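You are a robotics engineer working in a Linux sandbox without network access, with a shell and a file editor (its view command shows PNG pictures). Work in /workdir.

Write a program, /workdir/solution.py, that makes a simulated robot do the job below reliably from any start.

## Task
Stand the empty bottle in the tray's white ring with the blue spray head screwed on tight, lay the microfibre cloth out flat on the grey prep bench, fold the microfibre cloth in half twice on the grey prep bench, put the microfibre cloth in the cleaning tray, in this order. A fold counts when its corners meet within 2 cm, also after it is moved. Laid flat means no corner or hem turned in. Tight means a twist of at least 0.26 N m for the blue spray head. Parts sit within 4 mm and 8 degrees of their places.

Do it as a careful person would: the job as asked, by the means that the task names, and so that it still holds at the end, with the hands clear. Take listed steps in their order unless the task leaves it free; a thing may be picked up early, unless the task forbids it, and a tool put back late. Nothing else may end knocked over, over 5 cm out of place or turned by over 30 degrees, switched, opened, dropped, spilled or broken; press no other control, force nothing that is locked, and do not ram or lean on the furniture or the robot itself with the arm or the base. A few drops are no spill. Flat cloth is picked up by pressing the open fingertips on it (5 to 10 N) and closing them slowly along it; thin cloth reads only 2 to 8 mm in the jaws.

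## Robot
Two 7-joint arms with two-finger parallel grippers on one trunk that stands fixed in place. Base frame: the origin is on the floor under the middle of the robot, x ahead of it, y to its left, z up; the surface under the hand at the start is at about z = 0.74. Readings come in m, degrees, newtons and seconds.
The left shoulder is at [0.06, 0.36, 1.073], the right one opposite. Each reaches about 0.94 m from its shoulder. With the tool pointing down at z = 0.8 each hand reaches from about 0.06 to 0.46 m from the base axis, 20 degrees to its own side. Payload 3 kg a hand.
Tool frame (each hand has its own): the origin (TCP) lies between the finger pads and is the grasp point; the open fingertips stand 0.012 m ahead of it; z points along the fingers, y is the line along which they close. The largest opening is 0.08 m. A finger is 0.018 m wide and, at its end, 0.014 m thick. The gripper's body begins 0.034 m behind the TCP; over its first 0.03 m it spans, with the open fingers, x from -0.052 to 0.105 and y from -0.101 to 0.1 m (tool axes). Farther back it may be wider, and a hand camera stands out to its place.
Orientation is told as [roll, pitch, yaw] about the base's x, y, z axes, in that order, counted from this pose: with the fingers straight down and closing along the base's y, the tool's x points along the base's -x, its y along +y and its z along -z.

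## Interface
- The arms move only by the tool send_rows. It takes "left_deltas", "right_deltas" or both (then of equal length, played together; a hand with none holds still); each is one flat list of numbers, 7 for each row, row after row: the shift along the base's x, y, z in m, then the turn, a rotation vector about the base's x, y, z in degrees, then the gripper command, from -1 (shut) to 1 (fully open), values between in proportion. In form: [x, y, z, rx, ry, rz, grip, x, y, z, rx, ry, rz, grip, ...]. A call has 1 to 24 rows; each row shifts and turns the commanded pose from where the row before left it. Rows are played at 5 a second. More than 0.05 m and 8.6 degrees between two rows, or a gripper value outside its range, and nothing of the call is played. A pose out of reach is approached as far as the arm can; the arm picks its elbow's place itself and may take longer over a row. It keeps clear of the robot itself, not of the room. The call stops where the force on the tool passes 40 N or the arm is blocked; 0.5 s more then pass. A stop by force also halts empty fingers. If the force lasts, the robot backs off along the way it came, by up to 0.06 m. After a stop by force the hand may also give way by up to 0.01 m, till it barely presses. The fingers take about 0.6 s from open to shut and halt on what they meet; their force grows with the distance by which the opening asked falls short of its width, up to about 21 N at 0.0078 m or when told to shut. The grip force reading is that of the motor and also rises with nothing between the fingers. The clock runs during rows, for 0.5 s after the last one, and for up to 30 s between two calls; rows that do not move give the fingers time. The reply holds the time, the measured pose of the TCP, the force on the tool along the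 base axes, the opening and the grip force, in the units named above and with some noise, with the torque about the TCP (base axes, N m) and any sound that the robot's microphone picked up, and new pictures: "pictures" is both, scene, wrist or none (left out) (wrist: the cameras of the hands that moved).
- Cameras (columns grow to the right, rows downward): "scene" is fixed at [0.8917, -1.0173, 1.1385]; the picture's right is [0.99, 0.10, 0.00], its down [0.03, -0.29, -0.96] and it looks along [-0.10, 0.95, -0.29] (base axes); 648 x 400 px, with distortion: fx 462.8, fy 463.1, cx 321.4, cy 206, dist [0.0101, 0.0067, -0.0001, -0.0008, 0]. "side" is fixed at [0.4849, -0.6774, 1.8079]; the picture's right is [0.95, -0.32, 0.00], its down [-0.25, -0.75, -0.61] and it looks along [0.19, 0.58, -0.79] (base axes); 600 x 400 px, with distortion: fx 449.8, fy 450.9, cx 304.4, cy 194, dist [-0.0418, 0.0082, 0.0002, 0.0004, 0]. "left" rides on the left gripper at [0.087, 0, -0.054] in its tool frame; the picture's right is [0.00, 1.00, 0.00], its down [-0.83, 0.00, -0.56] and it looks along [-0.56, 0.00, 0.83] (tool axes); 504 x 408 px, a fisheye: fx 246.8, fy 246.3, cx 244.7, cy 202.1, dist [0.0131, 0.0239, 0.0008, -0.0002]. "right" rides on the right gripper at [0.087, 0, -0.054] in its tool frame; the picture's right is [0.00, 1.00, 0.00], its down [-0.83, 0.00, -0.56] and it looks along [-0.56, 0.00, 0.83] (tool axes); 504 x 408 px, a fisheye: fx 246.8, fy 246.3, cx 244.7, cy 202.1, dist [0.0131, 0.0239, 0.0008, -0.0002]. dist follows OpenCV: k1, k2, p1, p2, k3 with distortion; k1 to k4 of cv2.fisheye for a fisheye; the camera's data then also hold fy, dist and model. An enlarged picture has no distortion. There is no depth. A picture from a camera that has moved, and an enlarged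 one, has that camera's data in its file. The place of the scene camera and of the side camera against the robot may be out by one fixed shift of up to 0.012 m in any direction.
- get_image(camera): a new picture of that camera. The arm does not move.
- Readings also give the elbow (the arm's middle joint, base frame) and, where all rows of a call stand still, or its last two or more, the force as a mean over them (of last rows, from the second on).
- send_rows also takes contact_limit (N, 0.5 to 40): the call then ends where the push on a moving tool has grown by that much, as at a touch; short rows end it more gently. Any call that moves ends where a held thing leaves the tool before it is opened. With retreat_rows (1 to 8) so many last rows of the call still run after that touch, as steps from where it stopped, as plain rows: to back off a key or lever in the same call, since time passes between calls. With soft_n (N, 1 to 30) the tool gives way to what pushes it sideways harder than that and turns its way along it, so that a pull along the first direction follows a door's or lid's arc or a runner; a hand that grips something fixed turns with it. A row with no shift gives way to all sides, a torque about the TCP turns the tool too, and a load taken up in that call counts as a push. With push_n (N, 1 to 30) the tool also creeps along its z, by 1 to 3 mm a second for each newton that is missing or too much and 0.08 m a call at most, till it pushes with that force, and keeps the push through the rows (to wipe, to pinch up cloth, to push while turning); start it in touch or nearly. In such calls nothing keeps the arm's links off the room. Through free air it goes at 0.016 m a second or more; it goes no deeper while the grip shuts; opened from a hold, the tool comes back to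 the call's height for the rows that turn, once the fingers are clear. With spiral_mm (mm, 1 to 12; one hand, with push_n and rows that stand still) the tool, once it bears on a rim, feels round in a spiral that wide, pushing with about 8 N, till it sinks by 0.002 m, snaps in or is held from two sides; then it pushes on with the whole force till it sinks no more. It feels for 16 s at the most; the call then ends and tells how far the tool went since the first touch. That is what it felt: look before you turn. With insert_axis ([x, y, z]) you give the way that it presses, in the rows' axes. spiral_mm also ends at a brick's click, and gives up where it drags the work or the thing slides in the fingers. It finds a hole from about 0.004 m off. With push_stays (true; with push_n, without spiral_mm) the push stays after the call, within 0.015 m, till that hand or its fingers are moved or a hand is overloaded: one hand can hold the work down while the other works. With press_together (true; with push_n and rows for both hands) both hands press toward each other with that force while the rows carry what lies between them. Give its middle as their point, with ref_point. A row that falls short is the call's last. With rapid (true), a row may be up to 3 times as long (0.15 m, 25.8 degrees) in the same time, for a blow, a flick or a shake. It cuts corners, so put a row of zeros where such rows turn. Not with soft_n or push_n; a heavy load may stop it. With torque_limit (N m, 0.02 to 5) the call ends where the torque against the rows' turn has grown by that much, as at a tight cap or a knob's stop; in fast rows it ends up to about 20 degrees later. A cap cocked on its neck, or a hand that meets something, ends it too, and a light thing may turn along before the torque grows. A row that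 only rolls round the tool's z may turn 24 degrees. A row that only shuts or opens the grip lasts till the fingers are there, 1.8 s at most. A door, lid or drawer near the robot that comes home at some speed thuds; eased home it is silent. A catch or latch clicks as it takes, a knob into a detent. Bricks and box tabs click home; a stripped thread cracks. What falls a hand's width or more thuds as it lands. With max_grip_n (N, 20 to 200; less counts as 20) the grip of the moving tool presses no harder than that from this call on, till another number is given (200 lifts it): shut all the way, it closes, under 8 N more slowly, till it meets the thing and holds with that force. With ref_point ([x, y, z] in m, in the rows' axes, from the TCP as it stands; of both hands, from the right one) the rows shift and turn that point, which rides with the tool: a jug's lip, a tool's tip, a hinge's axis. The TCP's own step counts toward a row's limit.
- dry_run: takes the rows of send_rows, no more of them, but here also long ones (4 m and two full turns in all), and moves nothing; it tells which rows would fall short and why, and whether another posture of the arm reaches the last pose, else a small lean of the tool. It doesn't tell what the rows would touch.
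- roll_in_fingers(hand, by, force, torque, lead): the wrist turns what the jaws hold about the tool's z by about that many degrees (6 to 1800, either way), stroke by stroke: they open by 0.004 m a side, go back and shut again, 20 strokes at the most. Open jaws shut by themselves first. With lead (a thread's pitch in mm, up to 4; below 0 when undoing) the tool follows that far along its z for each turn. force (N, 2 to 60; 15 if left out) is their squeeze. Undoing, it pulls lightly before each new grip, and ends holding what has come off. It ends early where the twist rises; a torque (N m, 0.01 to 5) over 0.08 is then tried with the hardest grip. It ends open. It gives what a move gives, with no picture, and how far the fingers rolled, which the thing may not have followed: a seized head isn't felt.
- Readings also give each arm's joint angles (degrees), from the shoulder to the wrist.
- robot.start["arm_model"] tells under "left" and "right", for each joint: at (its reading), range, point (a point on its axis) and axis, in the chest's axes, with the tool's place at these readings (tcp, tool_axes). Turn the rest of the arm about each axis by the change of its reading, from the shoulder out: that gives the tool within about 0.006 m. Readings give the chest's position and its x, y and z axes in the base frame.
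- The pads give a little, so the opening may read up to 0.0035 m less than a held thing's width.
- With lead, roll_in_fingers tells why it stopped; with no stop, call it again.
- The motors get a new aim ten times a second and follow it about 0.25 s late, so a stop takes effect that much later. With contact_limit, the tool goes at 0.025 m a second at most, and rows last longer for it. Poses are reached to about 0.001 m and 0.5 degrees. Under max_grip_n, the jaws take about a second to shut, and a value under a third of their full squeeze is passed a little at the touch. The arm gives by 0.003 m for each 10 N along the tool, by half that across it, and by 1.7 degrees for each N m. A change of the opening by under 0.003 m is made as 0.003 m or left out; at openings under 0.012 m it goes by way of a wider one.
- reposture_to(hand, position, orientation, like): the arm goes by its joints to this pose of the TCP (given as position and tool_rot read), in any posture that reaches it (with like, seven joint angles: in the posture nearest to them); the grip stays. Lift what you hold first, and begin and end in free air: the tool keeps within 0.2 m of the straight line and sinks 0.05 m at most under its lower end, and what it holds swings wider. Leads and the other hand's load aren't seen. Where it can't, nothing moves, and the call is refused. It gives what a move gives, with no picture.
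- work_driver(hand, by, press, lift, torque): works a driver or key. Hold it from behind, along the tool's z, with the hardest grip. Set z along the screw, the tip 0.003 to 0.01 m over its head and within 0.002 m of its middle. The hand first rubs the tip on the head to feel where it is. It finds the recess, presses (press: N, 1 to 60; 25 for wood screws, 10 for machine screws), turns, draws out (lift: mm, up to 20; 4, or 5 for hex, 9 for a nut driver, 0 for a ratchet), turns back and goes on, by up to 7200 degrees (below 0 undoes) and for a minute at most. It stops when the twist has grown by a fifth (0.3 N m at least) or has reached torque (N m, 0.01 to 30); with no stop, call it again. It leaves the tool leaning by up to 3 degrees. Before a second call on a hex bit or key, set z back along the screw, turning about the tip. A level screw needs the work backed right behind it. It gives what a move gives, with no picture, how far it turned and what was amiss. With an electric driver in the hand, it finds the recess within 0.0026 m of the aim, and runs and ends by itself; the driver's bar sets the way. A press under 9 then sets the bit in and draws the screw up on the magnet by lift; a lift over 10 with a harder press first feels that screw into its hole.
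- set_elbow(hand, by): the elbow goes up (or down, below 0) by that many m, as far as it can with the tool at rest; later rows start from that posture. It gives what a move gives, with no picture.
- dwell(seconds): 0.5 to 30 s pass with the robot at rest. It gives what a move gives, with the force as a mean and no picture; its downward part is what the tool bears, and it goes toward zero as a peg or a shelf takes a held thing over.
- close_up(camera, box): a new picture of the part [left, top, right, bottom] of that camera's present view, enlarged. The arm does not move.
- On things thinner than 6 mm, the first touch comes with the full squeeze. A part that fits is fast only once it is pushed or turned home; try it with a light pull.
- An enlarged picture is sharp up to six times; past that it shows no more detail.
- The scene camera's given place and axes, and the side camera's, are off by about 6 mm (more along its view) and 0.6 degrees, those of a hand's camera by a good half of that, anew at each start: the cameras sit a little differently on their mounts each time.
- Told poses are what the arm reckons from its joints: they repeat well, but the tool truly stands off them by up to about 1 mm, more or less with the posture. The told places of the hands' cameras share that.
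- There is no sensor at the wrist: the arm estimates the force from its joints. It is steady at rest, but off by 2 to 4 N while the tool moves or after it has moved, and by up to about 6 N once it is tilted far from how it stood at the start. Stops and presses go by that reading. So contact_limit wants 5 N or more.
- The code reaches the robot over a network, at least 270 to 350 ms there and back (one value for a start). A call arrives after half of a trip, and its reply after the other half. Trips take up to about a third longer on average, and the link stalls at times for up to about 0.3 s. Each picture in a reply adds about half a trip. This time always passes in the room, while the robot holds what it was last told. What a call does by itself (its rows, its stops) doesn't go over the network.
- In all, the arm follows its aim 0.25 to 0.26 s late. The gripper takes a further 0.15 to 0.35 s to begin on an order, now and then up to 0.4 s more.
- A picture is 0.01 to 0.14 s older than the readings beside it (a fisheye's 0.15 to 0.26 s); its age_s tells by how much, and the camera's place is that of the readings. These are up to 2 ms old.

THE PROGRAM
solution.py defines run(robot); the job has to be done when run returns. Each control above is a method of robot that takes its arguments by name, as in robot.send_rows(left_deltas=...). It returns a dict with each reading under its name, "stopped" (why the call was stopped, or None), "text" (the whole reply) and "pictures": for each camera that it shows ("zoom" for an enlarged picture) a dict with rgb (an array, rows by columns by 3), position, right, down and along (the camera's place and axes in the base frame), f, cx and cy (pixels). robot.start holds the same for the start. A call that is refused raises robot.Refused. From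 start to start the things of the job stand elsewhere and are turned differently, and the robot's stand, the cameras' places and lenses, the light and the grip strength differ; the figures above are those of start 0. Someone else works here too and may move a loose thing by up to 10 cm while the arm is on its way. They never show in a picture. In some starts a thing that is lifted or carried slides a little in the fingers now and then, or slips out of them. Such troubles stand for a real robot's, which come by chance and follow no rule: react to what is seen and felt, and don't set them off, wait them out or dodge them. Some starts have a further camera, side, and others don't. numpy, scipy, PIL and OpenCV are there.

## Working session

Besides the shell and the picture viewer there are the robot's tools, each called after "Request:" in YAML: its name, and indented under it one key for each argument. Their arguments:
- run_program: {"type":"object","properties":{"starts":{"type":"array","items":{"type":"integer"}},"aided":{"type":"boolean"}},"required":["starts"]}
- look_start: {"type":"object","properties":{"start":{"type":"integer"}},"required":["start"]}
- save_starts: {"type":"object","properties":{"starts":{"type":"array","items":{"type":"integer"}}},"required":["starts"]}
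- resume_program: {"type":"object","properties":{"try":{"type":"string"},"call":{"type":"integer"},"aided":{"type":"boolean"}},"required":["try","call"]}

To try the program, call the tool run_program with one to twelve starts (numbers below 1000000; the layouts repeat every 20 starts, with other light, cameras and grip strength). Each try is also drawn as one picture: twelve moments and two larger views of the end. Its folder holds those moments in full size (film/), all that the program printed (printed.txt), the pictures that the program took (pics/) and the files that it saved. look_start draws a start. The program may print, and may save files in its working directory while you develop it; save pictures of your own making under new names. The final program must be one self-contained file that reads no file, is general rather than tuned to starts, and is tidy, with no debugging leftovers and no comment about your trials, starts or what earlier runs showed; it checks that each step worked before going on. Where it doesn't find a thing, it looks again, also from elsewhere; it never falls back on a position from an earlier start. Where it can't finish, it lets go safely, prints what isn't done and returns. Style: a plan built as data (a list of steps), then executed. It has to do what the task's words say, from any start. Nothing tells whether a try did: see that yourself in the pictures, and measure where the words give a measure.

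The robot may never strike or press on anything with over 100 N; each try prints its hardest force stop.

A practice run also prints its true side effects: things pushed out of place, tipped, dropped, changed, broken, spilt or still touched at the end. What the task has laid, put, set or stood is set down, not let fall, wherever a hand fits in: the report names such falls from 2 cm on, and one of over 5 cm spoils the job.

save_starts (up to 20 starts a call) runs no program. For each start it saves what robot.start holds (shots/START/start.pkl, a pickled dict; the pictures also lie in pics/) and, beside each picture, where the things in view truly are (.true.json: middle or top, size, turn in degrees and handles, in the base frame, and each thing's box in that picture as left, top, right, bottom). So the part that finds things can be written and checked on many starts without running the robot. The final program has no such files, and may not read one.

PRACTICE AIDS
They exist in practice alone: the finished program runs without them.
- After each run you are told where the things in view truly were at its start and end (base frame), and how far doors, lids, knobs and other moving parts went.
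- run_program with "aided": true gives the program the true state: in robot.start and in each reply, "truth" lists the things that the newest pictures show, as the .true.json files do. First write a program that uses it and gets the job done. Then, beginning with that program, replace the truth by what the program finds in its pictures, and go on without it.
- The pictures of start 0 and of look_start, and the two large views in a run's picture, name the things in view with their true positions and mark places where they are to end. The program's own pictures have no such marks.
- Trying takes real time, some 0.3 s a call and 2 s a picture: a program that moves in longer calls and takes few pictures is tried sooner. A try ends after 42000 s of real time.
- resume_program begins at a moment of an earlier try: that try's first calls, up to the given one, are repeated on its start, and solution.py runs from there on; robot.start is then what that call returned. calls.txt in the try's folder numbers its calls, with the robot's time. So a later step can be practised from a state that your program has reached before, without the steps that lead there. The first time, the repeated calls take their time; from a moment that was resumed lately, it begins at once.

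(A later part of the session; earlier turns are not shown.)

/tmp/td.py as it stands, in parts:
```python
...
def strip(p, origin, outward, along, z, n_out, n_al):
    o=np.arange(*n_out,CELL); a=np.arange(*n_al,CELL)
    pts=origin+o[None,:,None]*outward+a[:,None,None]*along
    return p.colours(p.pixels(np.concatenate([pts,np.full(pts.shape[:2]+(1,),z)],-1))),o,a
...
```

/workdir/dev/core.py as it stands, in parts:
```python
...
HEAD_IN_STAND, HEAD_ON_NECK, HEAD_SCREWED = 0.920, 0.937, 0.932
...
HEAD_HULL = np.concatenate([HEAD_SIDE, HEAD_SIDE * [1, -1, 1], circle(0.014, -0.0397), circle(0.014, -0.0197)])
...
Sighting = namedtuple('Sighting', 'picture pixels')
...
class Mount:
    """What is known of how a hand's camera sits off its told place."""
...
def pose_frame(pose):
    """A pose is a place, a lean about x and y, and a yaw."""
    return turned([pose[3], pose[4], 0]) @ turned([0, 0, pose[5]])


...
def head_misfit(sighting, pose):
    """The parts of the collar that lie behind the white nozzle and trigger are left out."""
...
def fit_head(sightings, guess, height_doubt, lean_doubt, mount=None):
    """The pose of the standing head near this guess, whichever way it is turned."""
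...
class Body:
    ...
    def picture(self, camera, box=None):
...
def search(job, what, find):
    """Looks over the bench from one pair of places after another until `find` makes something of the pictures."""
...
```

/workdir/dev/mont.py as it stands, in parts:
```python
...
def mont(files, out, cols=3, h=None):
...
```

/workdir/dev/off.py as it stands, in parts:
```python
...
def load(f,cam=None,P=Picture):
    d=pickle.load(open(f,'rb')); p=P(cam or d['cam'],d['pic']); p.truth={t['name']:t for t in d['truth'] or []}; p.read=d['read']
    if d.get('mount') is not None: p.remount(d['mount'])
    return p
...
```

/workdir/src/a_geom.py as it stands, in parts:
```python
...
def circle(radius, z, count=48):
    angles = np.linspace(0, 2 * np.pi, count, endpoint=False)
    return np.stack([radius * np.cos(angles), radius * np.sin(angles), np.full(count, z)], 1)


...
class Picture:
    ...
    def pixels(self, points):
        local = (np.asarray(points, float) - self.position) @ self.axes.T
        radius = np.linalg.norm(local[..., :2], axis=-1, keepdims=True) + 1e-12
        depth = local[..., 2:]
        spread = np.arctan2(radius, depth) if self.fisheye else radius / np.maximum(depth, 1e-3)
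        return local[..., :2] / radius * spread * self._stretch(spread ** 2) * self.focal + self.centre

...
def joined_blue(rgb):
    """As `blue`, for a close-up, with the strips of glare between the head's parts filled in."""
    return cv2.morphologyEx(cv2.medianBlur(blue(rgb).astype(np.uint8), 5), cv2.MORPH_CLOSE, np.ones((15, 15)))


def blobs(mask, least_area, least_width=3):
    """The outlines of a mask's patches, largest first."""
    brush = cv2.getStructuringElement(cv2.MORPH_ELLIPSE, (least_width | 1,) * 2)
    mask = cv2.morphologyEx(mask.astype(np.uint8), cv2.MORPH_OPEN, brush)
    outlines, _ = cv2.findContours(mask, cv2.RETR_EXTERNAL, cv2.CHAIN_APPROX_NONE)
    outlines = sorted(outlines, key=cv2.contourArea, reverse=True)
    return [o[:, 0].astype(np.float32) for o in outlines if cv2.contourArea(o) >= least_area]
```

```bash
cd /workdir; for r in 051 052; do for d in runs/${r}_start*; do python - "$d" <<'E'
import sys,glob,os,time
d=sys.argv[1]; f=sorted(glob.glob(d+'/*.pkl')); t=[os.path.getmtime(x) for x in f]
print(d, time.strftime('%H:%M',time.gmtime(min(t))), time.strftime('%H:%M',time.gmtime(max(t))), time.strftime('%H:%M',time.gmtime(os.path.getmtime(d+'/film.png'))), open(d+'/calls.txt').read().strip().split('\n')[-1][:60])
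E
done; done; cat dev/off.py; cat dev/mont.py
```

```text
runs/051_start213 23:51 01:33 00:00 346 821.2 s send_rows
runs/051_start214 23:52 01:28 00:00 336 824.8 s send_rows
runs/051_start215 23:51 01:30 00:00 343 824.4 s close_up
runs/051_start216 23:51 01:33 00:00 345 821.9 s send_rows
runs/051_start217 23:52 01:27 00:00 340 825.9 s send_rows
runs/051_start218 23:52 01:35 00:00 339 821.0 s get_image
runs/051_start219 23:52 01:25 00:00 362 822.4 s send_rows
runs/051_start220 23:51 01:11 00:00 303 696.8 s send_rows
runs/051_start221 23:51 01:17 00:00 351 820.1 s send_rows
runs/051_start222 23:51 01:24 00:00 349 821.1 s send_rows
runs/051_start223 23:52 01:18 00:00 361 824.1 s send_rows
runs/051_start224 23:52 01:19 00:00 320 749.3 s send_rows
runs/052_start225 01:57 02:53 00:00 276 641.2 s send_rows
runs/052_start226 01:58 02:57 00:00 277 640.4 s send_rows
runs/052_start227 01:57 02:07 00:00 161 202.2 s send_rows
runs/052_start228 01:57 02:03 00:00 98 148.0 s send_rows
runs/052_start229 01:57 02:11 00:00 147 247.7 s send_rows
runs/052_start230 01:57 02:56 00:00 282 641.4 s get_image
runs/052_start231 01:57 02:53 00:00 282 644.0 s send_rows
runs/052_start232 01:57 03:00 00:00 270 647.5 s send_rows
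runs/052_start233 01:57 02:58 00:00 278 640.5 s send_rows
runs/052_start234 01:57 02:54 00:00 276 640.2 s send_rows
runs/052_start235 01:57 02:54 00:00 281 642.0 s set_elbow
runs/052_start242 01:57 02:36 00:00 207 451.0 s send_rows
import sys; sys.path.insert(0,'/workdir/src'); sys.path.insert(0,'/workdir/dev')
from core import *
import pickle, glob, os
from mont import mont
np.set_printoptions(suppress=True, linewidth=200)
def load(f,cam=None,P=Picture):
    d=pickle.load(open(f,'rb')); p=P(cam or d['cam'],d['pic']); p.truth={t['name']:t for t in d['truth'] or []}; p.read=d['read']
    if d.get('mount') is not None: p.remount(d['mount'])
    return p
ST=(2,3,15,16,17,18,19)
import sys, cv2, numpy as np, os
def mont(files, out, cols=3, h=None):
    ims = [(cv2.imread(f) if os.path.exists(f) else np.zeros((50,50,3),np.uint8)) if isinstance(f, str) else f for f in files]
    if h: ims = [cv2.resize(i, (int(i.shape[1]*h/i.shape[0]), h), interpolation=cv2.INTER_AREA if i.shape[0]>h else cv2.INTER_CUBIC) for i in ims]
    H = max(i.shape[0] for i in ims); W = max(i.shape[1] for i in ims)
    cols = min(cols, len(ims)); rows = -(-len(ims) // cols)
    M = np.zeros((rows*H, cols*W, 3), np.uint8)
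    for k, (i, f) in enumerate(zip(ims, files)):
        r, c = divmod(k, cols); M[r*H:r*H+i.shape[0], c*W:c*W+i.shape[1]] = i
        if isinstance(f, str): cv2.putText(M, os.path.basename(f)[:-4], (c*W+4, r*H+14), 0, 0.45, (0,0,255), 1)
    cv2.imwrite(out, M)
if __name__ == '__main__':
    a = sys.argv[1:]; cols = 3; h = None
    while a[0].startswith('-'):
        if a[0] == '-c': cols = int(a[1])
        if a[0] == '-h': h = int(a[1])
        a = a[2:]
    mont(a, '/workdir/view/m.png', cols, h)
```

```bash
cd /workdir; ls runs/052_start228/*.jpg | head -40; python dev/mont.py runs/052_start228/01[6-9]*.jpg runs/052_start228/02[01]*.jpg
```

```text
runs/052_start228/001_search.jpg
runs/052_start228/002_search.jpg
runs/052_start228/003_search.jpg
runs/052_start228/004_search.jpg
runs/052_start228/005_see_tray.jpg
runs/052_start228/006_sight_ring.jpg
runs/052_start228/007_sight_ring.jpg
runs/052_start228/008_sight_ring.jpg
runs/052_start228/009_sight_ring.jpg
runs/052_start228/010_sight_ring.jpg
runs/052_start228/011_sight_ring.jpg
runs/052_start228/012_search.jpg
runs/052_start228/013_search.jpg
runs/052_start228/014_search.jpg
runs/052_start228/015_search.jpg
runs/052_start228/016_sight_head.jpg
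runs/052_start228/017_sight_head.jpg
runs/052_start228/018_sight_head.jpg
runs/052_start228/019_sight_head.jpg
runs/052_start228/020_sight_head.jpg
runs/052_start228/021_sight_head.jpg
runs/052_start228/022_search.jpg
runs/052_start228/023_search.jpg
runs/052_start228/024_search.jpg
runs/052_start228/025_search.jpg
runs/052_start228/026_sight_head.jpg
runs/052_start228/027_sight_head.jpg
runs/052_start228/028_sight_head.jpg
runs/052_start228/029_sight_head.jpg
runs/052_start228/030_sight_head.jpg
runs/052_start228/031_sight_head.jpg
runs/052_start228/032_search.jpg
runs/052_start228/033_search.jpg
runs/052_start228/034_search.jpg
runs/052_start228/035_search.jpg
runs/052_start228/036_sight_head.jpg
runs/052_start228/037_sight_head.jpg
runs/052_start228/038_sight_head.jpg
runs/052_start228/039_sight_head.jpg
runs/052_start228/040_sight_head.jpg
```

View /workdir/view/m.png

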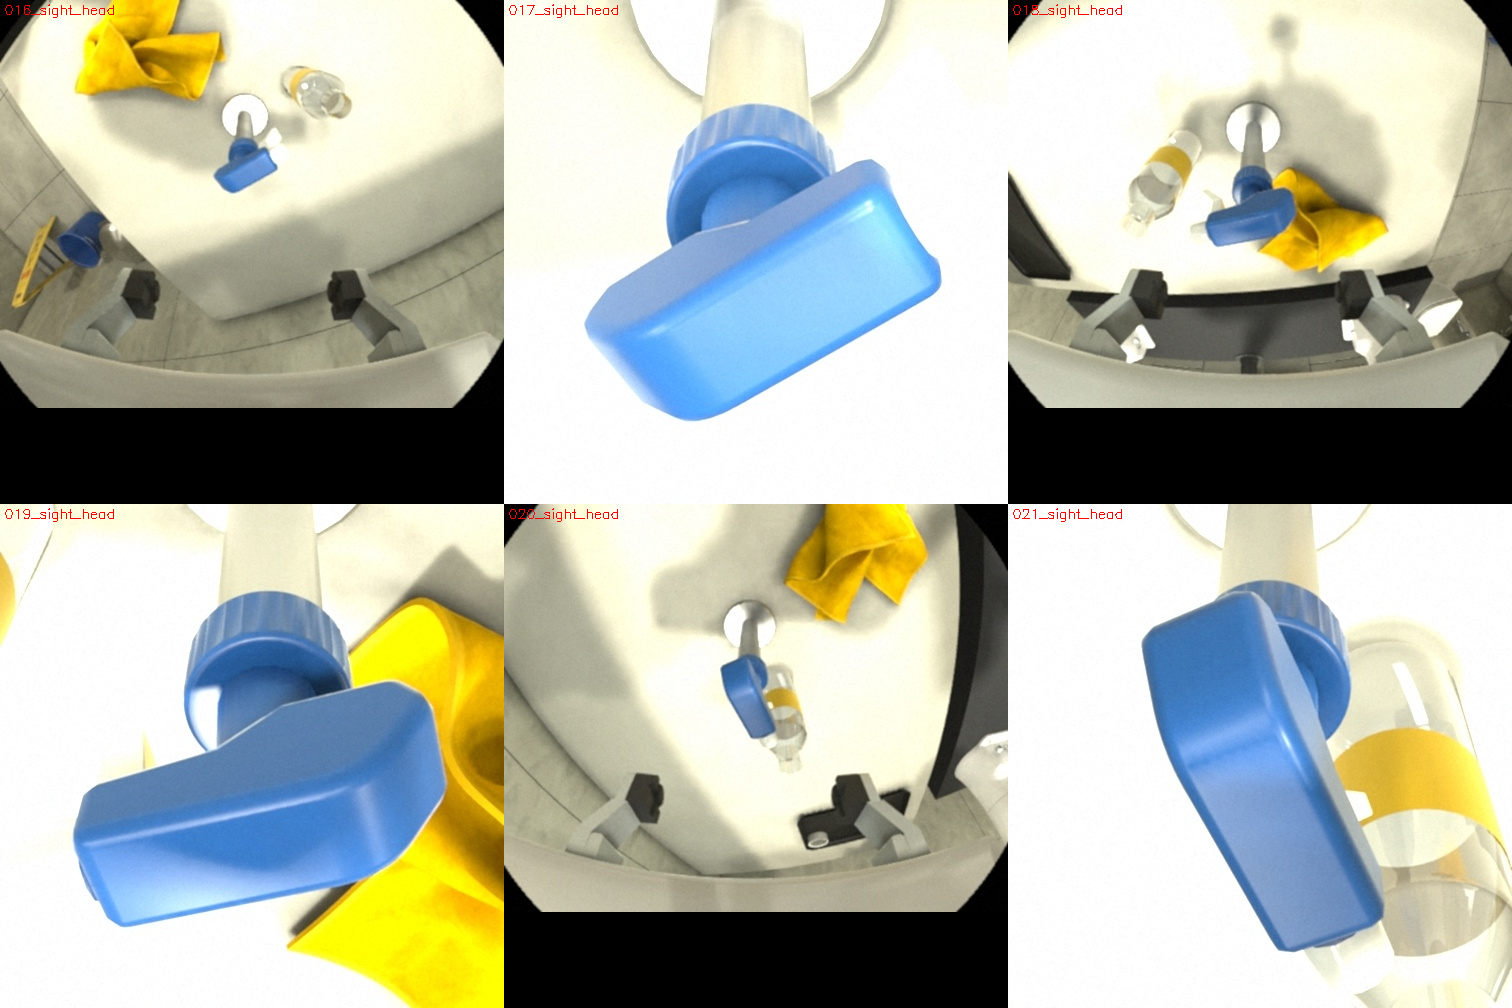

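```bash
cd /workdir/dev; cat > t228.py <<'E'
from off import *
S=[];ims=[]
for n in ('017','019','021'):
    p=load(f'../runs/052_start228/{n}_sight_head.pkl'); m=joined_blue(p.rgb); o=blobs(m,2000,11)[0]; S.append(Sighting(p,o))
    raw=pickle.load(open(f'../runs/052_start228/{n}_sight_head.pkl','rb'))['pic']['rgb'].astype(float)
    print(n,'cast',np.median(raw/np.maximum(p.rgb,1),axis=(0,1)).round(2))
    im=np.clip(p.rgb,0,255).astype(np.uint8)[:,:,::-1].copy(); cv2.polylines(im,[o.astype(np.int32)],True,(0,0,255),1); ims.append(im)
M=Mount(); pose,lo=fit_head(S,[0.544,-0.106,HEAD_IN_STAND,0,0],0.001,0,M); print(pose,lo)
for s,im in zip(S,ims):
    print((head_misfit(s,pose)*1000).round(1))
    for q in s.picture.pixels(HEAD_HULL@pose_frame(pose).T+pose[:3]): cv2.circle(im,tuple(int(v) for v in q),2,(0,160,0),-1)
mont(ims,'/workdir/view/m.png')
E
python t228.py
```

```text
017 cast [0.81 0.98 1.21]
019 cast [1.06 1.04 0.9 ]
021 cast [1.05 1.04 0.91]
[ 0.54222508 -0.10898628  0.91992513  0.          0.         96.47308295] 0.0027729571730281503
[ 3.8  5.3  6.7  7.9  8.8  4.9 -0.2 -0.2  0.2  0.4  0.1  0.5  0.7  1.5  2.5  3.2  3.6  4.2  4.8  5.1  5.2  5.7 11.5 17.3 22.7 19.8 16.4 12.9  9.4  6.   2.8  1.7  1.   1.   1.9  2.8]
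[ 0.1 -0.1 -0.2 -0.3 -0.1  0.2  0.1 -0.2 -0.4 -0.2 -0.1 -0.1 -0.1  0.1  0.2 -0.2 -0.1  0.  -0.2 -0.6 -0.1 -0.3  0.1  0.  -0.  -0.  -0.1  0.1 -0.1 -0.  -0.1 -0.2 -0.2 -0.1  0.  -0.1]
[ 0.1  0.1  0.1  0.1 -0.   0.   0.1 -0.4  0.2  0.1 -0.   0.1  0.2  0.2  0.1 -0.1  0.1 -0.3  0.   0.1  0.2  0.2  0.1 -0.2 -0.3  0.2  0.1  0.2  0.1  0.1  0.1  0.1  0.1 -0.  -0.  -0.3]
```

View /workdir/view/m.png

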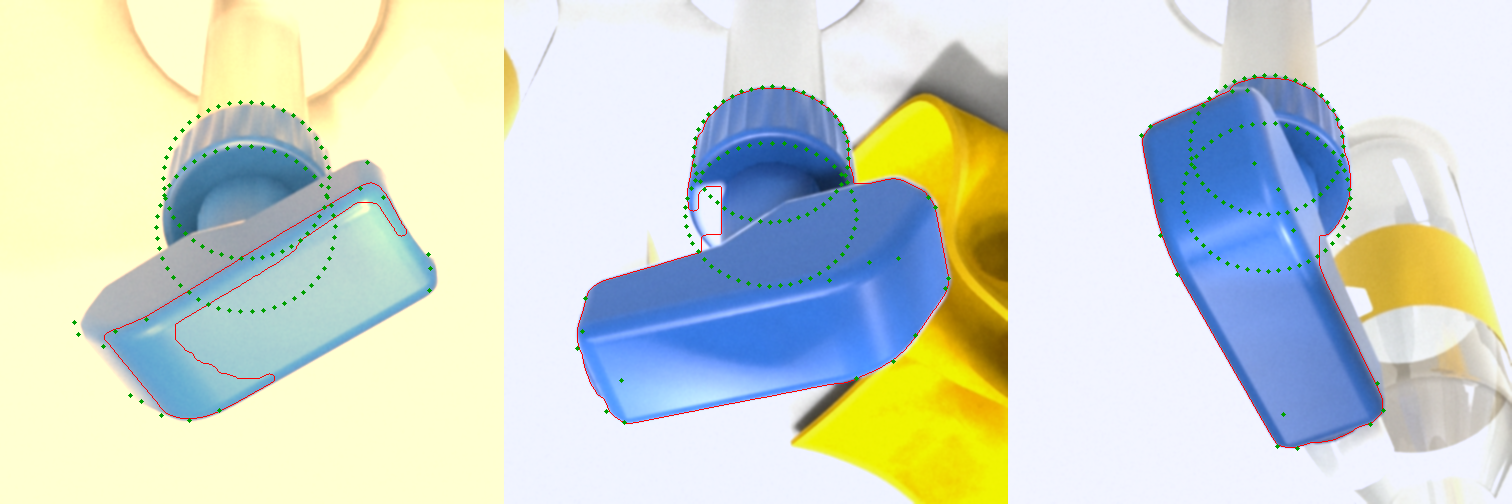

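```bash
cd /workdir; python - <<'E'
import glob,re,numpy as np
for f in sorted(glob.glob('runs/04[6-9]_start*/log.txt')+glob.glob('runs/05*_start*/log.txt')+glob.glob('runs/034_start*/log.txt')):
    L=open(f).read().split('\n'); 
    try: a=L.index('== screw the spray head tight')
    except ValueError: continue
    seg=[L[a-1]]
    for m in L[a+1:]:
        if m.startswith('=='): break
        seg.append(m)
    out=[]
    for m in seg:
        g=re.search(r'R\(\S+ \S+ (\d+)\) y(\S+) w(\S+) T(\S+)/(\S+) b\S+ \S+ \S+ y(\S+) t\S+ h\S+ \S+ (\d+)',m)
        if '> cinch' in m: out.append('=>'+m.split()[-1])
        if not g: continue
        tw=(float(g[5])-float(g[4]))/2
        if 'seat_collar' in m or 'lower_to' in m: out.append('seat z%s h%s %.2f'%(g[1][1:],g[7][1:],tw))
        elif 'turn_head' in m: out.append('%s z%s h%s %.2f'%('STOP' if 'torque grew' in m else 't',g[1][1:],g[7][1:],tw))
        elif '/cinch' in m: out.append('c%.2f'%tw)
    print(f[5:8],f[14:17],' | '.join(out).replace(' | c',' c'))
E
```

```text
034 168 seat z45 h69 0.01 | t z42 h66 -0.07 | t z35 h59 -0.01 | t z31 h57 0.01 | STOP z29 h56 -0.24 c0.42 c0.71 | =>0.73
034 169 seat z45 h69 -0.01 | t z36 h61 0.15 | t z33 h59 0.04 | t z30 h57 -0.03 | STOP z30 h56 -0.43 c0.48 c0.52 c0.58 | =>0.53
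034 170 seat z45 h69 0.12 | t z45 h69 0.17 | t z32 h59 0.06 | t z28 h57 0.09 | STOP z29 h56 -0.28 c0.49 c0.59 c0.55 c1.00 | =>0.90
034 171 t z46 h72 0.00 | t z36 h68 0.07 | t z32 h64 0.08 | t z30 h59 0.06 | t z30 h57 0.16 | STOP z31 h56 -0.14 c0.60 | =>0.53
034 172 seat z46 h69 0.05 | t z37 h61 0.10 | t z33 h59 0.08 | t z29 h57 0.21 | STOP z29 h56 0.03 c0.55 c0.52 c0.57 c0.68 | =>0.55
034 173 seat z37 h61 -0.18 | t z35 h60 -0.09 | t z31 h58 -0.12 | STOP z28 h56 -0.43 c0.26 c0.26 c0.57 | =>0.67
034 174 seat z44 h69 0.07 | t z44 h69 -0.05 | t z36 h69 0.04 | t z32 h63 0.01 | t z29 h59 0.09 | t z29 h57 0.05 | STOP z30 h56 -0.23 c0.33 c0.41 c0.45 c0.48 c1.08 | =>1.05
034 175 t z43 h69 0.04 | t z34 h69 -0.10 | t z24 h61 -0.02 | t z27 h59 0.12 | t z27 h57 0.07 | STOP z28 h56 -0.41 c0.35 c0.41 c0.42 c0.86 | =>0.84
034 176 seat z45 h69 0.03 | t z40 h64 0.06 | t z35 h59 0.06 | t z31 h57 0.11 | STOP z30 h56 -0.26 c0.36 c0.35 c0.51 c0.61 | =>0.54
034 177 seat z37 h61 -0.18 | t z36 h60 -0.23 | t z33 h58 -0.26 | STOP z30 h56 -0.25 c0.08 c0.11 c0.12 c0.35 | =>0.59
034 178 seat z45 h69 0.22 | t z41 h65 0.32 | t z36 h59 0.20 | t z32 h57 0.33 | STOP z30 h56 0.20 c0.86 | =>0.58
034 179 seat z45 h69 0.17 | t z42 h66 0.11 | t z35 h59 0.17 | t z32 h57 0.21 | STOP z31 h57 0.18 c0.18 c0.24 c0.21 c0.24 c0.26 c0.21 c0.17 c0.19 | =>0.10 | STOP z30 h56 -0.21 c0.52 c0.61 c0.62 c0.76 | =>0.59
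046 180 seat z37 h61 0.11 | t z36 h60 0.35 | t z33 h58 0.17 | STOP z30 h56 -0.20 c0.44 c0.46 c0.54 c0.52 c0.57 c1.07 | =>0.81
046 181 seat z37 h61 0.07 | t z35 h60 0.18 | t z32 h58 0.13 | STOP z28 h56 -0.00 c0.67 | =>0.51
046 182 STOP z60 h69 0.10 | t z61 h69 0.17 | t z55 h62 0.14 | t z32 h59 0.21 | t z28 h57 0.25 | STOP z29 h56 0.07 c0.71 | =>0.51
046 183 seat z46 h69 -0.11 | t z45 h69 -0.17 | t z30 h65 -0.17 | seat z25 h62 -0.41
046 184 seat z45 h69 -0.36 | t z45 h69 -0.30 | seat z14 h68 -0.37
046 185 seat z44 h68 -0.18 | t z39 h63 -0.10 | t z36 h59 -0.03 | t z32 h57 -0.18 | STOP z30 h56 -0.47 c0.20 c0.28 c0.17 c0.08 c0.13 c0.32 c0.52 | =>0.62
046 186 seat z37 h61 0.14 | t z37 h60 0.20 | t z33 h58 0.15 | t z30 h56 0.21 | STOP z30 h56 -0.12 c0.65 c0.65 c1.22 | =>1.03
046 187 seat z45 h69 -0.33 | t z36 h60 -0.38 | t z32 h58 -0.41 | t z28 h56 -0.18 | STOP z29 h56 -0.24 c0.54 | =>0.85
046 188 t z45 h71 -0.07 | seat z35 h61 -0.48
046 189 seat z45 h69 -0.00 | t z42 h66 0.03 | t z35 h59 -0.08 | t z33 h57 0.01 | STOP z32 h57 -0.01 c0.07 c-0.03 c-0.02 c0.06 c-0.02 c0.00 c-0.06 c-0.07 | =>0.09 | STOP z31 h56 -0.43 c0.26 c0.24 c0.55 | =>0.57
046 190 seat z45 h69 -0.03 | t z45 h69 0.00 | t z31 h65 -0.07 | t z28 h59 0.05 | t z29 h57 0.05 | STOP z30 h56 -0.18 c0.35 c0.44 c0.47 c0.49 c0.53 | =>0.52
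046 191 seat z36 h61 0.15 | t z35 h60 0.17 | t z32 h58 0.12 | STOP z29 h56 -0.27 c0.48 c0.50 c0.80 | =>0.65
049 120 seat z37 h61 -0.06 | t z36 h60 -0.04 | t z32 h58 -0.20 | STOP z30 h56 -0.55 c0.26 c0.43 | =>0.56
049 122 seat z37 h61 0.11 | t z36 h60 0.06 | t z32 h58 0.17 | STOP z29 h56 -0.05 c0.46 c0.45 c0.58 c0.77 | =>0.66
049 127 seat z38 h61 0.36 | t z36 h60 0.43 | t z32 h58 0.22 | STOP z29 h56 0.07 c0.76 c0.99 | =>0.67
049 130 seat z38 h61 -0.27 | t z36 h60 -0.32 | t z33 h58 -0.32 | STOP z29 h56 -0.64 c0.19 | =>0.51
049 164 seat z39 h61 -0.01 | t z38 h60 0.04 | t z34 h58 0.07 | STOP z31 h56 -0.41 c0.46 c0.46 c0.70 | =>0.64
049 183 seat z37 h61 0.03 | t z36 h60 0.08 | t z32 h58 -0.11 | t z26 h56 0.23 | STOP z29 h56 -0.15 c0.39 c0.91 | =>0.84
049 184 seat z38 h61 -0.35 | t z37 h60 -0.34 | t z34 h58 -0.32 | STOP z30 h56 -0.34 c0.14 c0.10 c0.58 | =>0.91
050 201 seat z38 h61 -0.12 | t z36 h59 -0.16 | t z34 h57 -0.15 | STOP z31 h56 -0.43 c0.42 | =>0.58
050 202 seat z37 h62 -0.20 | t z35 h60 -0.17 | t z31 h58 -0.18 | STOP z28 h56 -0.50 c0.27 c0.24 c0.81 | =>0.98
050 203 seat z37 h61 0.04 | t z36 h60 -0.03 | t z32 h58 -0.05 | t z27 h56 0.19 | STOP z29 h56 -0.28 c0.43 c0.88 | =>0.84
050 204 seat z37 h61 0.07 | t z36 h60 -0.10 | t z33 h58 0.01 | STOP z29 h56 -0.47 c0.39 c0.42 c0.53 | =>0.57
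050 206 seat z37 h61 0.03 | t z37 h60 0.08 | t z34 h58 0.12 | t z31 h56 0.16 | STOP z31 h56 0.04 c0.85 | =>0.73
050 207 seat z37 h61 -0.22 | t z35 h60 -0.20 | t z30 h58 -0.12 | STOP z30 h57 -0.23 c-0.17 c-0.18 c-0.15 c-0.11 c-0.12 c-0.11 c-0.05 c-0.05 | =>0.11 | STOP z28 h56 -0.42 c0.43 | =>0.59
050 208 seat z37 h62 -0.03 | t z36 h60 -0.04 | t z33 h58 -0.13 | STOP z30 h56 -0.35 c0.15 c0.22 c0.29 c0.37 c0.32 c0.66 | =>0.75
050 209 seat z38 h62 -0.15 | t z36 h60 -0.15 | t z32 h58 -0.13 | STOP z29 h56 -0.32 c0.35 c0.36 c0.45 | =>0.59
050 210 seat z38 h61 -0.02 | t z36 h60 -0.10 | t z34 h58 0.00 | STOP z32 h56 -0.27 c0.28 c0.91 | =>0.96
050 211 seat z38 h62 0.08 | t z36 h60 0.10 | t z32 h58 0.10 | STOP z30 h56 -0.28 c0.53 c0.52 c0.96 | =>0.87
050 212 seat z38 h62 0.10 | t z36 h60 0.04 | STOP z33 h59 0.08 c0.11 c0.09 c0.10 c0.12 c0.12 c0.10 c0.13 c0.08 | =>0.09 | t z32 h58 0.11 | t z28 h56 0.24 | STOP z30 h56 0.01 c0.42 c0.83 | =>0.70
051 213 seat z37 h62 -0.31 | t z36 h60 -0.27 | t z31 h58 -0.37 | STOP z28 h56 -0.71 c0.19 | =>0.51
051 214 seat z38 h62 -0.30 | t z36 h60 -0.08 | t z33 h58 -0.21 | STOP z31 h56 -0.46 c0.10 c0.18 c0.21 c0.21 c0.65 | =>0.79
051 215 seat z37 h62 -0.15 | t z36 h60 -0.10 | t z32 h58 -0.14 | STOP z29 h56 -0.36 c0.19 c0.19 c0.27 c0.30 c0.31 c0.42 | =>0.54
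051 216 seat z37 h61 -0.07 | t z36 h60 -0.11 | t z33 h58 -0.04 | STOP z30 h56 -0.46 c0.32 c0.40 c0.45 | =>0.52
051 217 seat z38 h62 0.23 | t z36 h60 0.22 | t z33 h58 0.22 | STOP z31 h56 -0.15 c0.63 c0.67 c0.67 c0.70 c1.02 | =>0.80
051 218 seat z37 h61 -0.07 | t z36 h60 -0.20 | t z34 h58 -0.12 | STOP z32 h56 -0.46 c0.20 c0.23 c0.30 c0.27 c0.75 | =>0.91
051 219 seat z38 h61 -0.09 | t z37 h60 0.01 | t z33 h58 0.04 | t z29 h56 0.04 | STOP z29 h56 -0.23 c0.24 c0.31 c0.47 c0.50 c0.43 c0.50 c0.32 c0.24 | =>0.47
051 220 seat z38 h62 0.16 | t z36 h60 0.16 | t z31 h58 0.18 | STOP z29 h56 -0.03 c0.60 c0.72 | =>0.55
051 221 seat z38 h61 0.27 | t z36 h60 0.23 | t z33 h58 0.31 | STOP z31 h56 0.04 c0.56 c0.58 c0.61 c0.62 c0.83 | =>0.56
051 222 seat z38 h61 -0.16 | STOP z36 h60 -0.16 c-0.09 c-0.09 c0.01 c-0.04 c-0.10 c-0.13 c-0.14 c-0.07 | =>0.01 | t z34 h58 -0.15 | STOP z30 h56 -0.37 c0.17 c0.27 c0.32 c0.34 c0.52 | =>0.67
051 223 seat z35 h61 -0.26 | t z35 h60 -0.25 | STOP z32 h60 -0.18 c-0.08 c-0.17 c-0.14 c-0.07 c-0.02 c-0.05 c-0.05 c-0.09 | =>0.22 | STOP z30 h58 0.02 c0.08 c0.05 c-0.01 c-0.02 c-0.14 c-0.12 c-0.12 c-0.02 | =>0.33 | STOP z31 h57 -0.01 c-0.03 c-0.09 c-0.05 c-0.02 c-0.07 c-0.07 c-0.03 c0.01 | =>0.26 | t z30 h56 0.12 | STOP z28 h56 -0.08 c0.42 c0.79 | =>0.85
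051 224 seat z37 h61 -0.14 | t z36 h60 -0.07 | t z34 h58 -0.10 | STOP z30 h56 -0.48 c0.11 c0.15 c0.26 c0.21 c0.31 c0.86 | =>0.95
052 225 seat z37 h61 0.21 | t z36 h60 0.27 | STOP z35 h60 0.17 c0.25 c0.15 c0.28 c0.23 c0.24 c0.19 c0.20 c0.28 | =>0.01 | t z34 h58 0.21 | STOP z31 h56 0.05 c0.67 c0.62 c0.64 c0.69 c0.71 c0.70 c0.70 c0.98 | =>0.75
052 226 seat z37 h61 0.14 | STOP z36 h61 0.20 c0.27 c0.21 c0.37 c0.26 c0.28 c0.32 c0.32 c0.26 | =>0.37
052 229 seat z37 h61 -0.05 | t z36 h60 0.08 | t z32 h58 0.09 | STOP z28 h56 -0.24 c0.53 c0.48 c0.89 | =>0.81
052 230 seat z37 h62 -0.20 | t z35 h60 -0.12 | t z32 h58 -0.10 | STOP z29 h56 -0.46 c0.23 c0.27 c0.51 | =>0.61
052 231 seat z38 h61 -0.15 | t z36 h60 -0.03 | t z31 h58 -0.10 | STOP z28 h56 -0.44 c0.26 c0.23 c0.38 c0.21 c0.24 c0.28 c0.63 | =>0.69
052 232 seat z38 h61 -0.02 | t z36 h60 -0.01 | t z33 h58 0.03 | t z31 h56 0.21 | STOP z32 h56 -0.40 c0.41 c0.45 c0.65 | =>0.57
052 233 seat z38 h62 -0.14 | t z36 h60 -0.25 | STOP z34 h59 -0.22 c-0.19 c-0.18 c-0.14 c-0.10 c-0.12 c-0.14 c-0.15 c-0.15 | =>0.15 | t z32 h58 -0.17 | STOP z30 h57 -0.13 c-0.06 c-0.03 c-0.06 c-0.07 c-0.09 c0.01 c0.07 c0.08 | =>0.29 | STOP z30 h56 -0.04 c0.49 | =>0.70
052 234 seat z37 h61 -0.10 | t z36 h60 -0.01 | t z33 h58 -0.01 | STOP z30 h56 -0.36 c0.23 c0.33 c0.35 c0.32 c0.62 | =>0.63
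052 235 seat z37 h61 0.01 | t z36 h60 0.00 | t z31 h58 -0.10 | STOP z28 h56 -0.28 c0.40 c0.50 | =>0.55
052 242 seat z37 h62 0.01 | t z35 h60 0.12 | t z31 h58 0.03 | STOP z27 h56 -0.36 c0.37 c0.43 c0.43 c1.17 | =>1.09
```

```bash
cd /workdir; python - <<'E'
import glob,re,numpy as np
for f in sorted(glob.glob('runs/04[6-9]_start*/log.txt')+glob.glob('runs/05*_start*/log.txt')+glob.glob('runs/034_start*/log.txt')):
    L=open(f).read().split('\n'); 
    try: a=L.index('== stand the bottle in the ring')
    except ValueError: continue
    seg=[]
    for m in L[a+1:]:
        if m.startswith('=='): break
        seg.append(m)
    P=lambda m,k:np.array(re.search(k+r'\((\S+) (\S+) (\S+)\)',m).groups(),float)
    try:
        i=[k for k,m in enumerate(seg) if '> see_bottle' in m][0]
    except IndexError: continue
    mv=[m for m in seg[:i] if 'stand_in_ring L' in m][-1]; foot=np.array(re.findall(r'[\d.]+',seg[i])[:3],float); ring=np.array(re.findall(r'[\d.]+',[m for m in seg if '> fit_ring' in m][0])[:2],float)
    tr=np.array([min([533,583,633,683],key=lambda v:abs(v-ring[0])),round(ring[1]/50)*50])
    lt=[m for m in seg if 'stand_in_ring/lower_to_touch' in m]
    print(f[5:8],f[14:17],'est off',(foot-P(mv,' L'))[:2].round(1),'true off',(P(mv,' b')-P(mv,' L'))[:2],'ring err',(ring-tr).round(1),'tries',len(lt),[tuple((P(m,' b')[:2]-tr).astype(int).tolist())+(int(P(m,' b')[2]),) for m in lt[:4]])
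E
```

```text
034 168 est off [-1.8 -0.2] true off [-1.  0.] ring err [-0.1 -0.4] tries 1 [(-1, 0, 826)]
034 169 est off [-2.4  0.5] true off [0. 1.] ring err [-1.2 -0.3] tries 1 [(-1, 0, 826)]
034 170 est off [-2.6  1. ] true off [-2.  1.] ring err [0.1 0. ] tries 1 [(-1, 1, 826)]
034 171 est off [0.9 0.3] true off [1. 1.] ring err [ 0.  -0.3] tries 1 [(0, -1, 826)]
034 172 est off [-0.2 -0.1] true off [0. 0.] ring err [-0.4 -0.5] tries 1 [(-1, -1, 826)]
034 173 est off [-1.7  0.9] true off [-1.  0.] ring err [-0.2  0.4] tries 1 [(-1, 1, 826)]
034 174 est off [-2.2 -1.3] true off [-3.  0.] ring err [ 1.  -1.9] tries 1 [(-1, -2, 826)]
034 175 est off [-1.6 -1.8] true off [-1.  0.] ring err [-0.2 -1.8] tries 1 [(-1, -1, 826)]
034 176 est off [ 0.3 -1.1] true off [-1.  0.] ring err [ 0.6 -0.9] tries 1 [(0, -1, 826)]
034 177 est off [-2. -1.] true off [0. 0.] ring err [-0.8 -1.6] tries 1 [(-1, 0, 826)]
034 178 est off [0.2 0.2] true off [ 0. -1.] ring err [-0.4  1. ] tries 1 [(0, 1, 826)]
034 179 est off [-0.6 -0.2] true off [0. 0.] ring err [-0.7 -0.4] tries 1 [(-1, 1, 826)]
046 180 est off [-2.4 -0.1] true off [-1. -1.] ring err [-0.6  0.5] tries 1 [(-1, 0, 826)]
046 181 est off [-1.3 -0.9] true off [0. 0.] ring err [-0.7 -0.6] tries 1 [(-1, -1, 826)]
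046 182 est off [-0.7 -1.3] true off [-2.  0.] ring err [ 0.6 -1.3] tries 1 [(-1, -2, 826)]
046 183 est off [-0.2  0.3] true off [1. 1.] ring err [-1.8 -0.8] tries 1 [(-1, 1, 826)]
046 185 est off [-1.6  0.6] true off [0. 0.] ring err [-0.7 -0.3] tries 1 [(-1, 0, 826)]
046 186 est off [0.3 0.1] true off [ 1. -1.] ring err [-0.4  0.1] tries 1 [(1, 0, 826)]
046 187 est off [-0.7 -0.8] true off [-2.  0.] ring err [-0.6 -1. ] tries 1 [(-1, 0, 826)]
046 188 est off [-0.2 -1.3] true off [-1.  0.] ring err [ 0.1 -0.9] tries 1 [(-1, 0, 826)]
046 189 est off [-1.5  0.5] true off [0. 0.] ring err [-0.5  0.7] tries 1 [(-1, 0, 826)]
046 190 est off [-0.7 -0.7] true off [-1.  0.] ring err [0.4 0.1] tries 1 [(0, -1, 826)]
046 191 est off [-1.4 -0.2] true off [1. 0.] ring err [-1.8 -0.3] tries 1 [(-1, 0, 826)]
050 201 est off [-0.8 -0.8] true off [-2.  0.] ring err [ 0.4 -0.3] tries 1 [(-1, -1, 826)]
050 202 est off [ 0.4 -0.4] true off [-1. -1.] ring err [0.6 0.7] tries 1 [(0, 0, 826)]
050 203 est off [0.4 0.3] true off [0. 0.] ring err [-0.5  0.8] tries 1 [(-1, 0, 826)]
050 204 est off [0.6 0.1] true off [1. 0.] ring err [-0.2  0.5] tries 1 [(0, 1, 826)]
050 206 est off [0.4 0.3] true off [0. 1.] ring err [-0.4 -0.1] tries 1 [(1, 0, 826)]
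050 207 est off [ 2.1 -0.5] true off [0. 0.] ring err [0.5 0.5] tries 1 [(2, 0, 826)]
050 208 est off [-0.5  0.1] true off [-1.  1.] ring err [-0.5 -0.4] tries 1 [(0, 1, 826)]
050 209 est off [-2.7 -0.4] true off [-1.  0.] ring err [-0.2 -0.9] tries 1 [(-1, 0, 826)]
050 210 est off [-1.   0.5] true off [0. 0.] ring err [-0.1  0.4] tries 1 [(1, -1, 826)]
050 211 est off [-2.1 -0.9] true off [0. 0.] ring err [-0.8 -0.8] tries 1 [(-1, 0, 826)]
050 212 est off [0.4 0.7] true off [-1.  0.] ring err [-0.3  0.1] tries 1 [(1, 0, 826)]
051 213 est off [-0.4 -1.8] true off [1. 0.] ring err [-0.9 -1.7] tries 1 [(0, -1, 826)]
051 214 est off [-1.8  0.1] true off [-1.  1.] ring err [-0.6 -0.7] tries 1 [(-1, 0, 826)]
051 215 est off [-2.2  0.5] true off [-1.  1.] ring err [ 0.4 -0.3] tries 1 [(0, 1, 826)]
051 216 est off [ 0.9 -0.1] true off [0. 1.] ring err [ 1. -1.] tries 1 [(1, 0, 826)]
051 217 est off [-1.1  0.6] true off [1. 1.] ring err [-0.8 -0.3] tries 1 [(0, 1, 826)]
051 218 est off [-0.9  1.5] true off [-1.  1.] ring err [0.3 0.6] tries 1 [(0, 1, 826)]
051 219 est off [-1.3  0.6] true off [0. 1.] ring err [-0.3  0. ] tries 1 [(0, 1, 826)]
051 220 est off [-0.6 -0.7] true off [1. 0.] ring err [-0.5 -1. ] tries 1 [(1, 0, 826)]
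051 221 est off [-1.  -0.6] true off [-1.  0.] ring err [0.4 0. ] tries 1 [(1, 0, 826)]
051 222 est off [-2.  -0.1] true off [-1. -1.] ring err [-0.3  0.6] tries 1 [(-1, 1, 826)]
051 223 est off [ 1.  -0.8] true off [0. 0.] ring err [-0.2 -0.2] tries 1 [(-2, 0, 826)]
051 224 est off [0.1 0.2] true off [0. 0.] ring err [0.1 0.6] tries 1 [(-1, 0, 826)]
052 225 est off [0.  0.3] true off [-1.  0.] ring err [0.5 0.3] tries 1 [(0, 1, 826)]
052 226 est off [-2.   0.4] true off [0. 0.] ring err [-0.9  0.1] tries 1 [(0, 1, 826)]
052 229 est off [ 1.6 -1.3] true off [ 1. -1.] ring err [0.2 0.1] tries 9 [(2, -1, 843), (4, 0, 844), (2, 3, 844), (-2, 0, 844)]
052 230 est off [-2.5 -0.4] true off [-2. -1.] ring err [-0.8  0.4] tries 1 [(-3, 0, 826)]
052 231 est off [-3.3  0.5] true off [-1.  1.] ring err [-0.2 -0.3] tries 1 [(0, 0, 826)]
052 232 est off [ 0.7 -0.9] true off [0. 0.] ring err [-0.3 -1.7] tries 1 [(-1, -1, 826)]
052 233 est off [-0.7 -0.9] true off [-1.  0.] ring err [ 1.8 -0.5] tries 1 [(1, -1, 826)]
052 234 est off [1.2 0. ] true off [ 0. -1.] ring err [-1.2  1.1] tries 1 [(-2, 0, 826)]
052 235 est off [-1.4 -0.1] true off [-1. -1.] ring err [0.5 0.1] tries 1 [(-1, 0, 826)]
052 242 est off [-0.7  0.3] true off [-1.  1.] ring err [ 0.4 -0.4] tries 1 [(-1, 0, 826)]
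```

```bash
cd /workdir; wc -l src/*; cat dev/ed.py; cat dev/build.py; ls dev; ls runs | tail -5
```

```text
  220 src/a_geom.py
  318 src/b_see.py
  264 src/c_body.py
  458 src/d_bottle.py
  577 src/e_cloth.py
   92 src/f_plan.py
 1929 total
A,B,C,D,E_,F=['/workdir/src/'+n for n in ('a_geom.py','b_see.py','c_body.py','d_bottle.py','e_cloth.py','f_plan.py')]
def sub(path, old, new, count=1):
    s=open(path).read(); assert old in s, (path, old[:70]); open(path,'w').write(s.replace(old,new,count))
def between(path, start, end, new):
    s=open(path).read(); a=s.index(start); b=s.index(end,a+1) if end else len(s); open(path,'w').write(s[:a]+new+s[b:])
import sys, glob
parts=[open(f).read() for f in sorted(glob.glob('/workdir/src/[a-z]_*.py'))]
open('/workdir/dev/core.py','w').write(''.join(parts))
if len(sys.argv)>1:
    open('/workdir/solution.py','w').write(''.join(parts)+''.join(open(f).read() for f in sys.argv[1:] if f!='clean'))
__pycache__
an10.py
an11.py
an12.py
an13.py
an5.py
an6.py
an7.py
an8.py
an9.py
base.py
build.py
cg.py
core.py
counter
drop.py
drop_end.py
ed.py
end_bottle.py
fake.py
fast.py
hook.py
kin.py
lg.py
mock.py
mont.py
moved.py
off.py
opt.py
q
r_fold.py
rep.py
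res2.py
resume.py
rig2.py
st2.py
stage.py
t228.py
v.py
v2.py
x1.py
x2.py
x3.py
zs.py
052_start232
052_start233
052_start234
052_start235
052_start242
```

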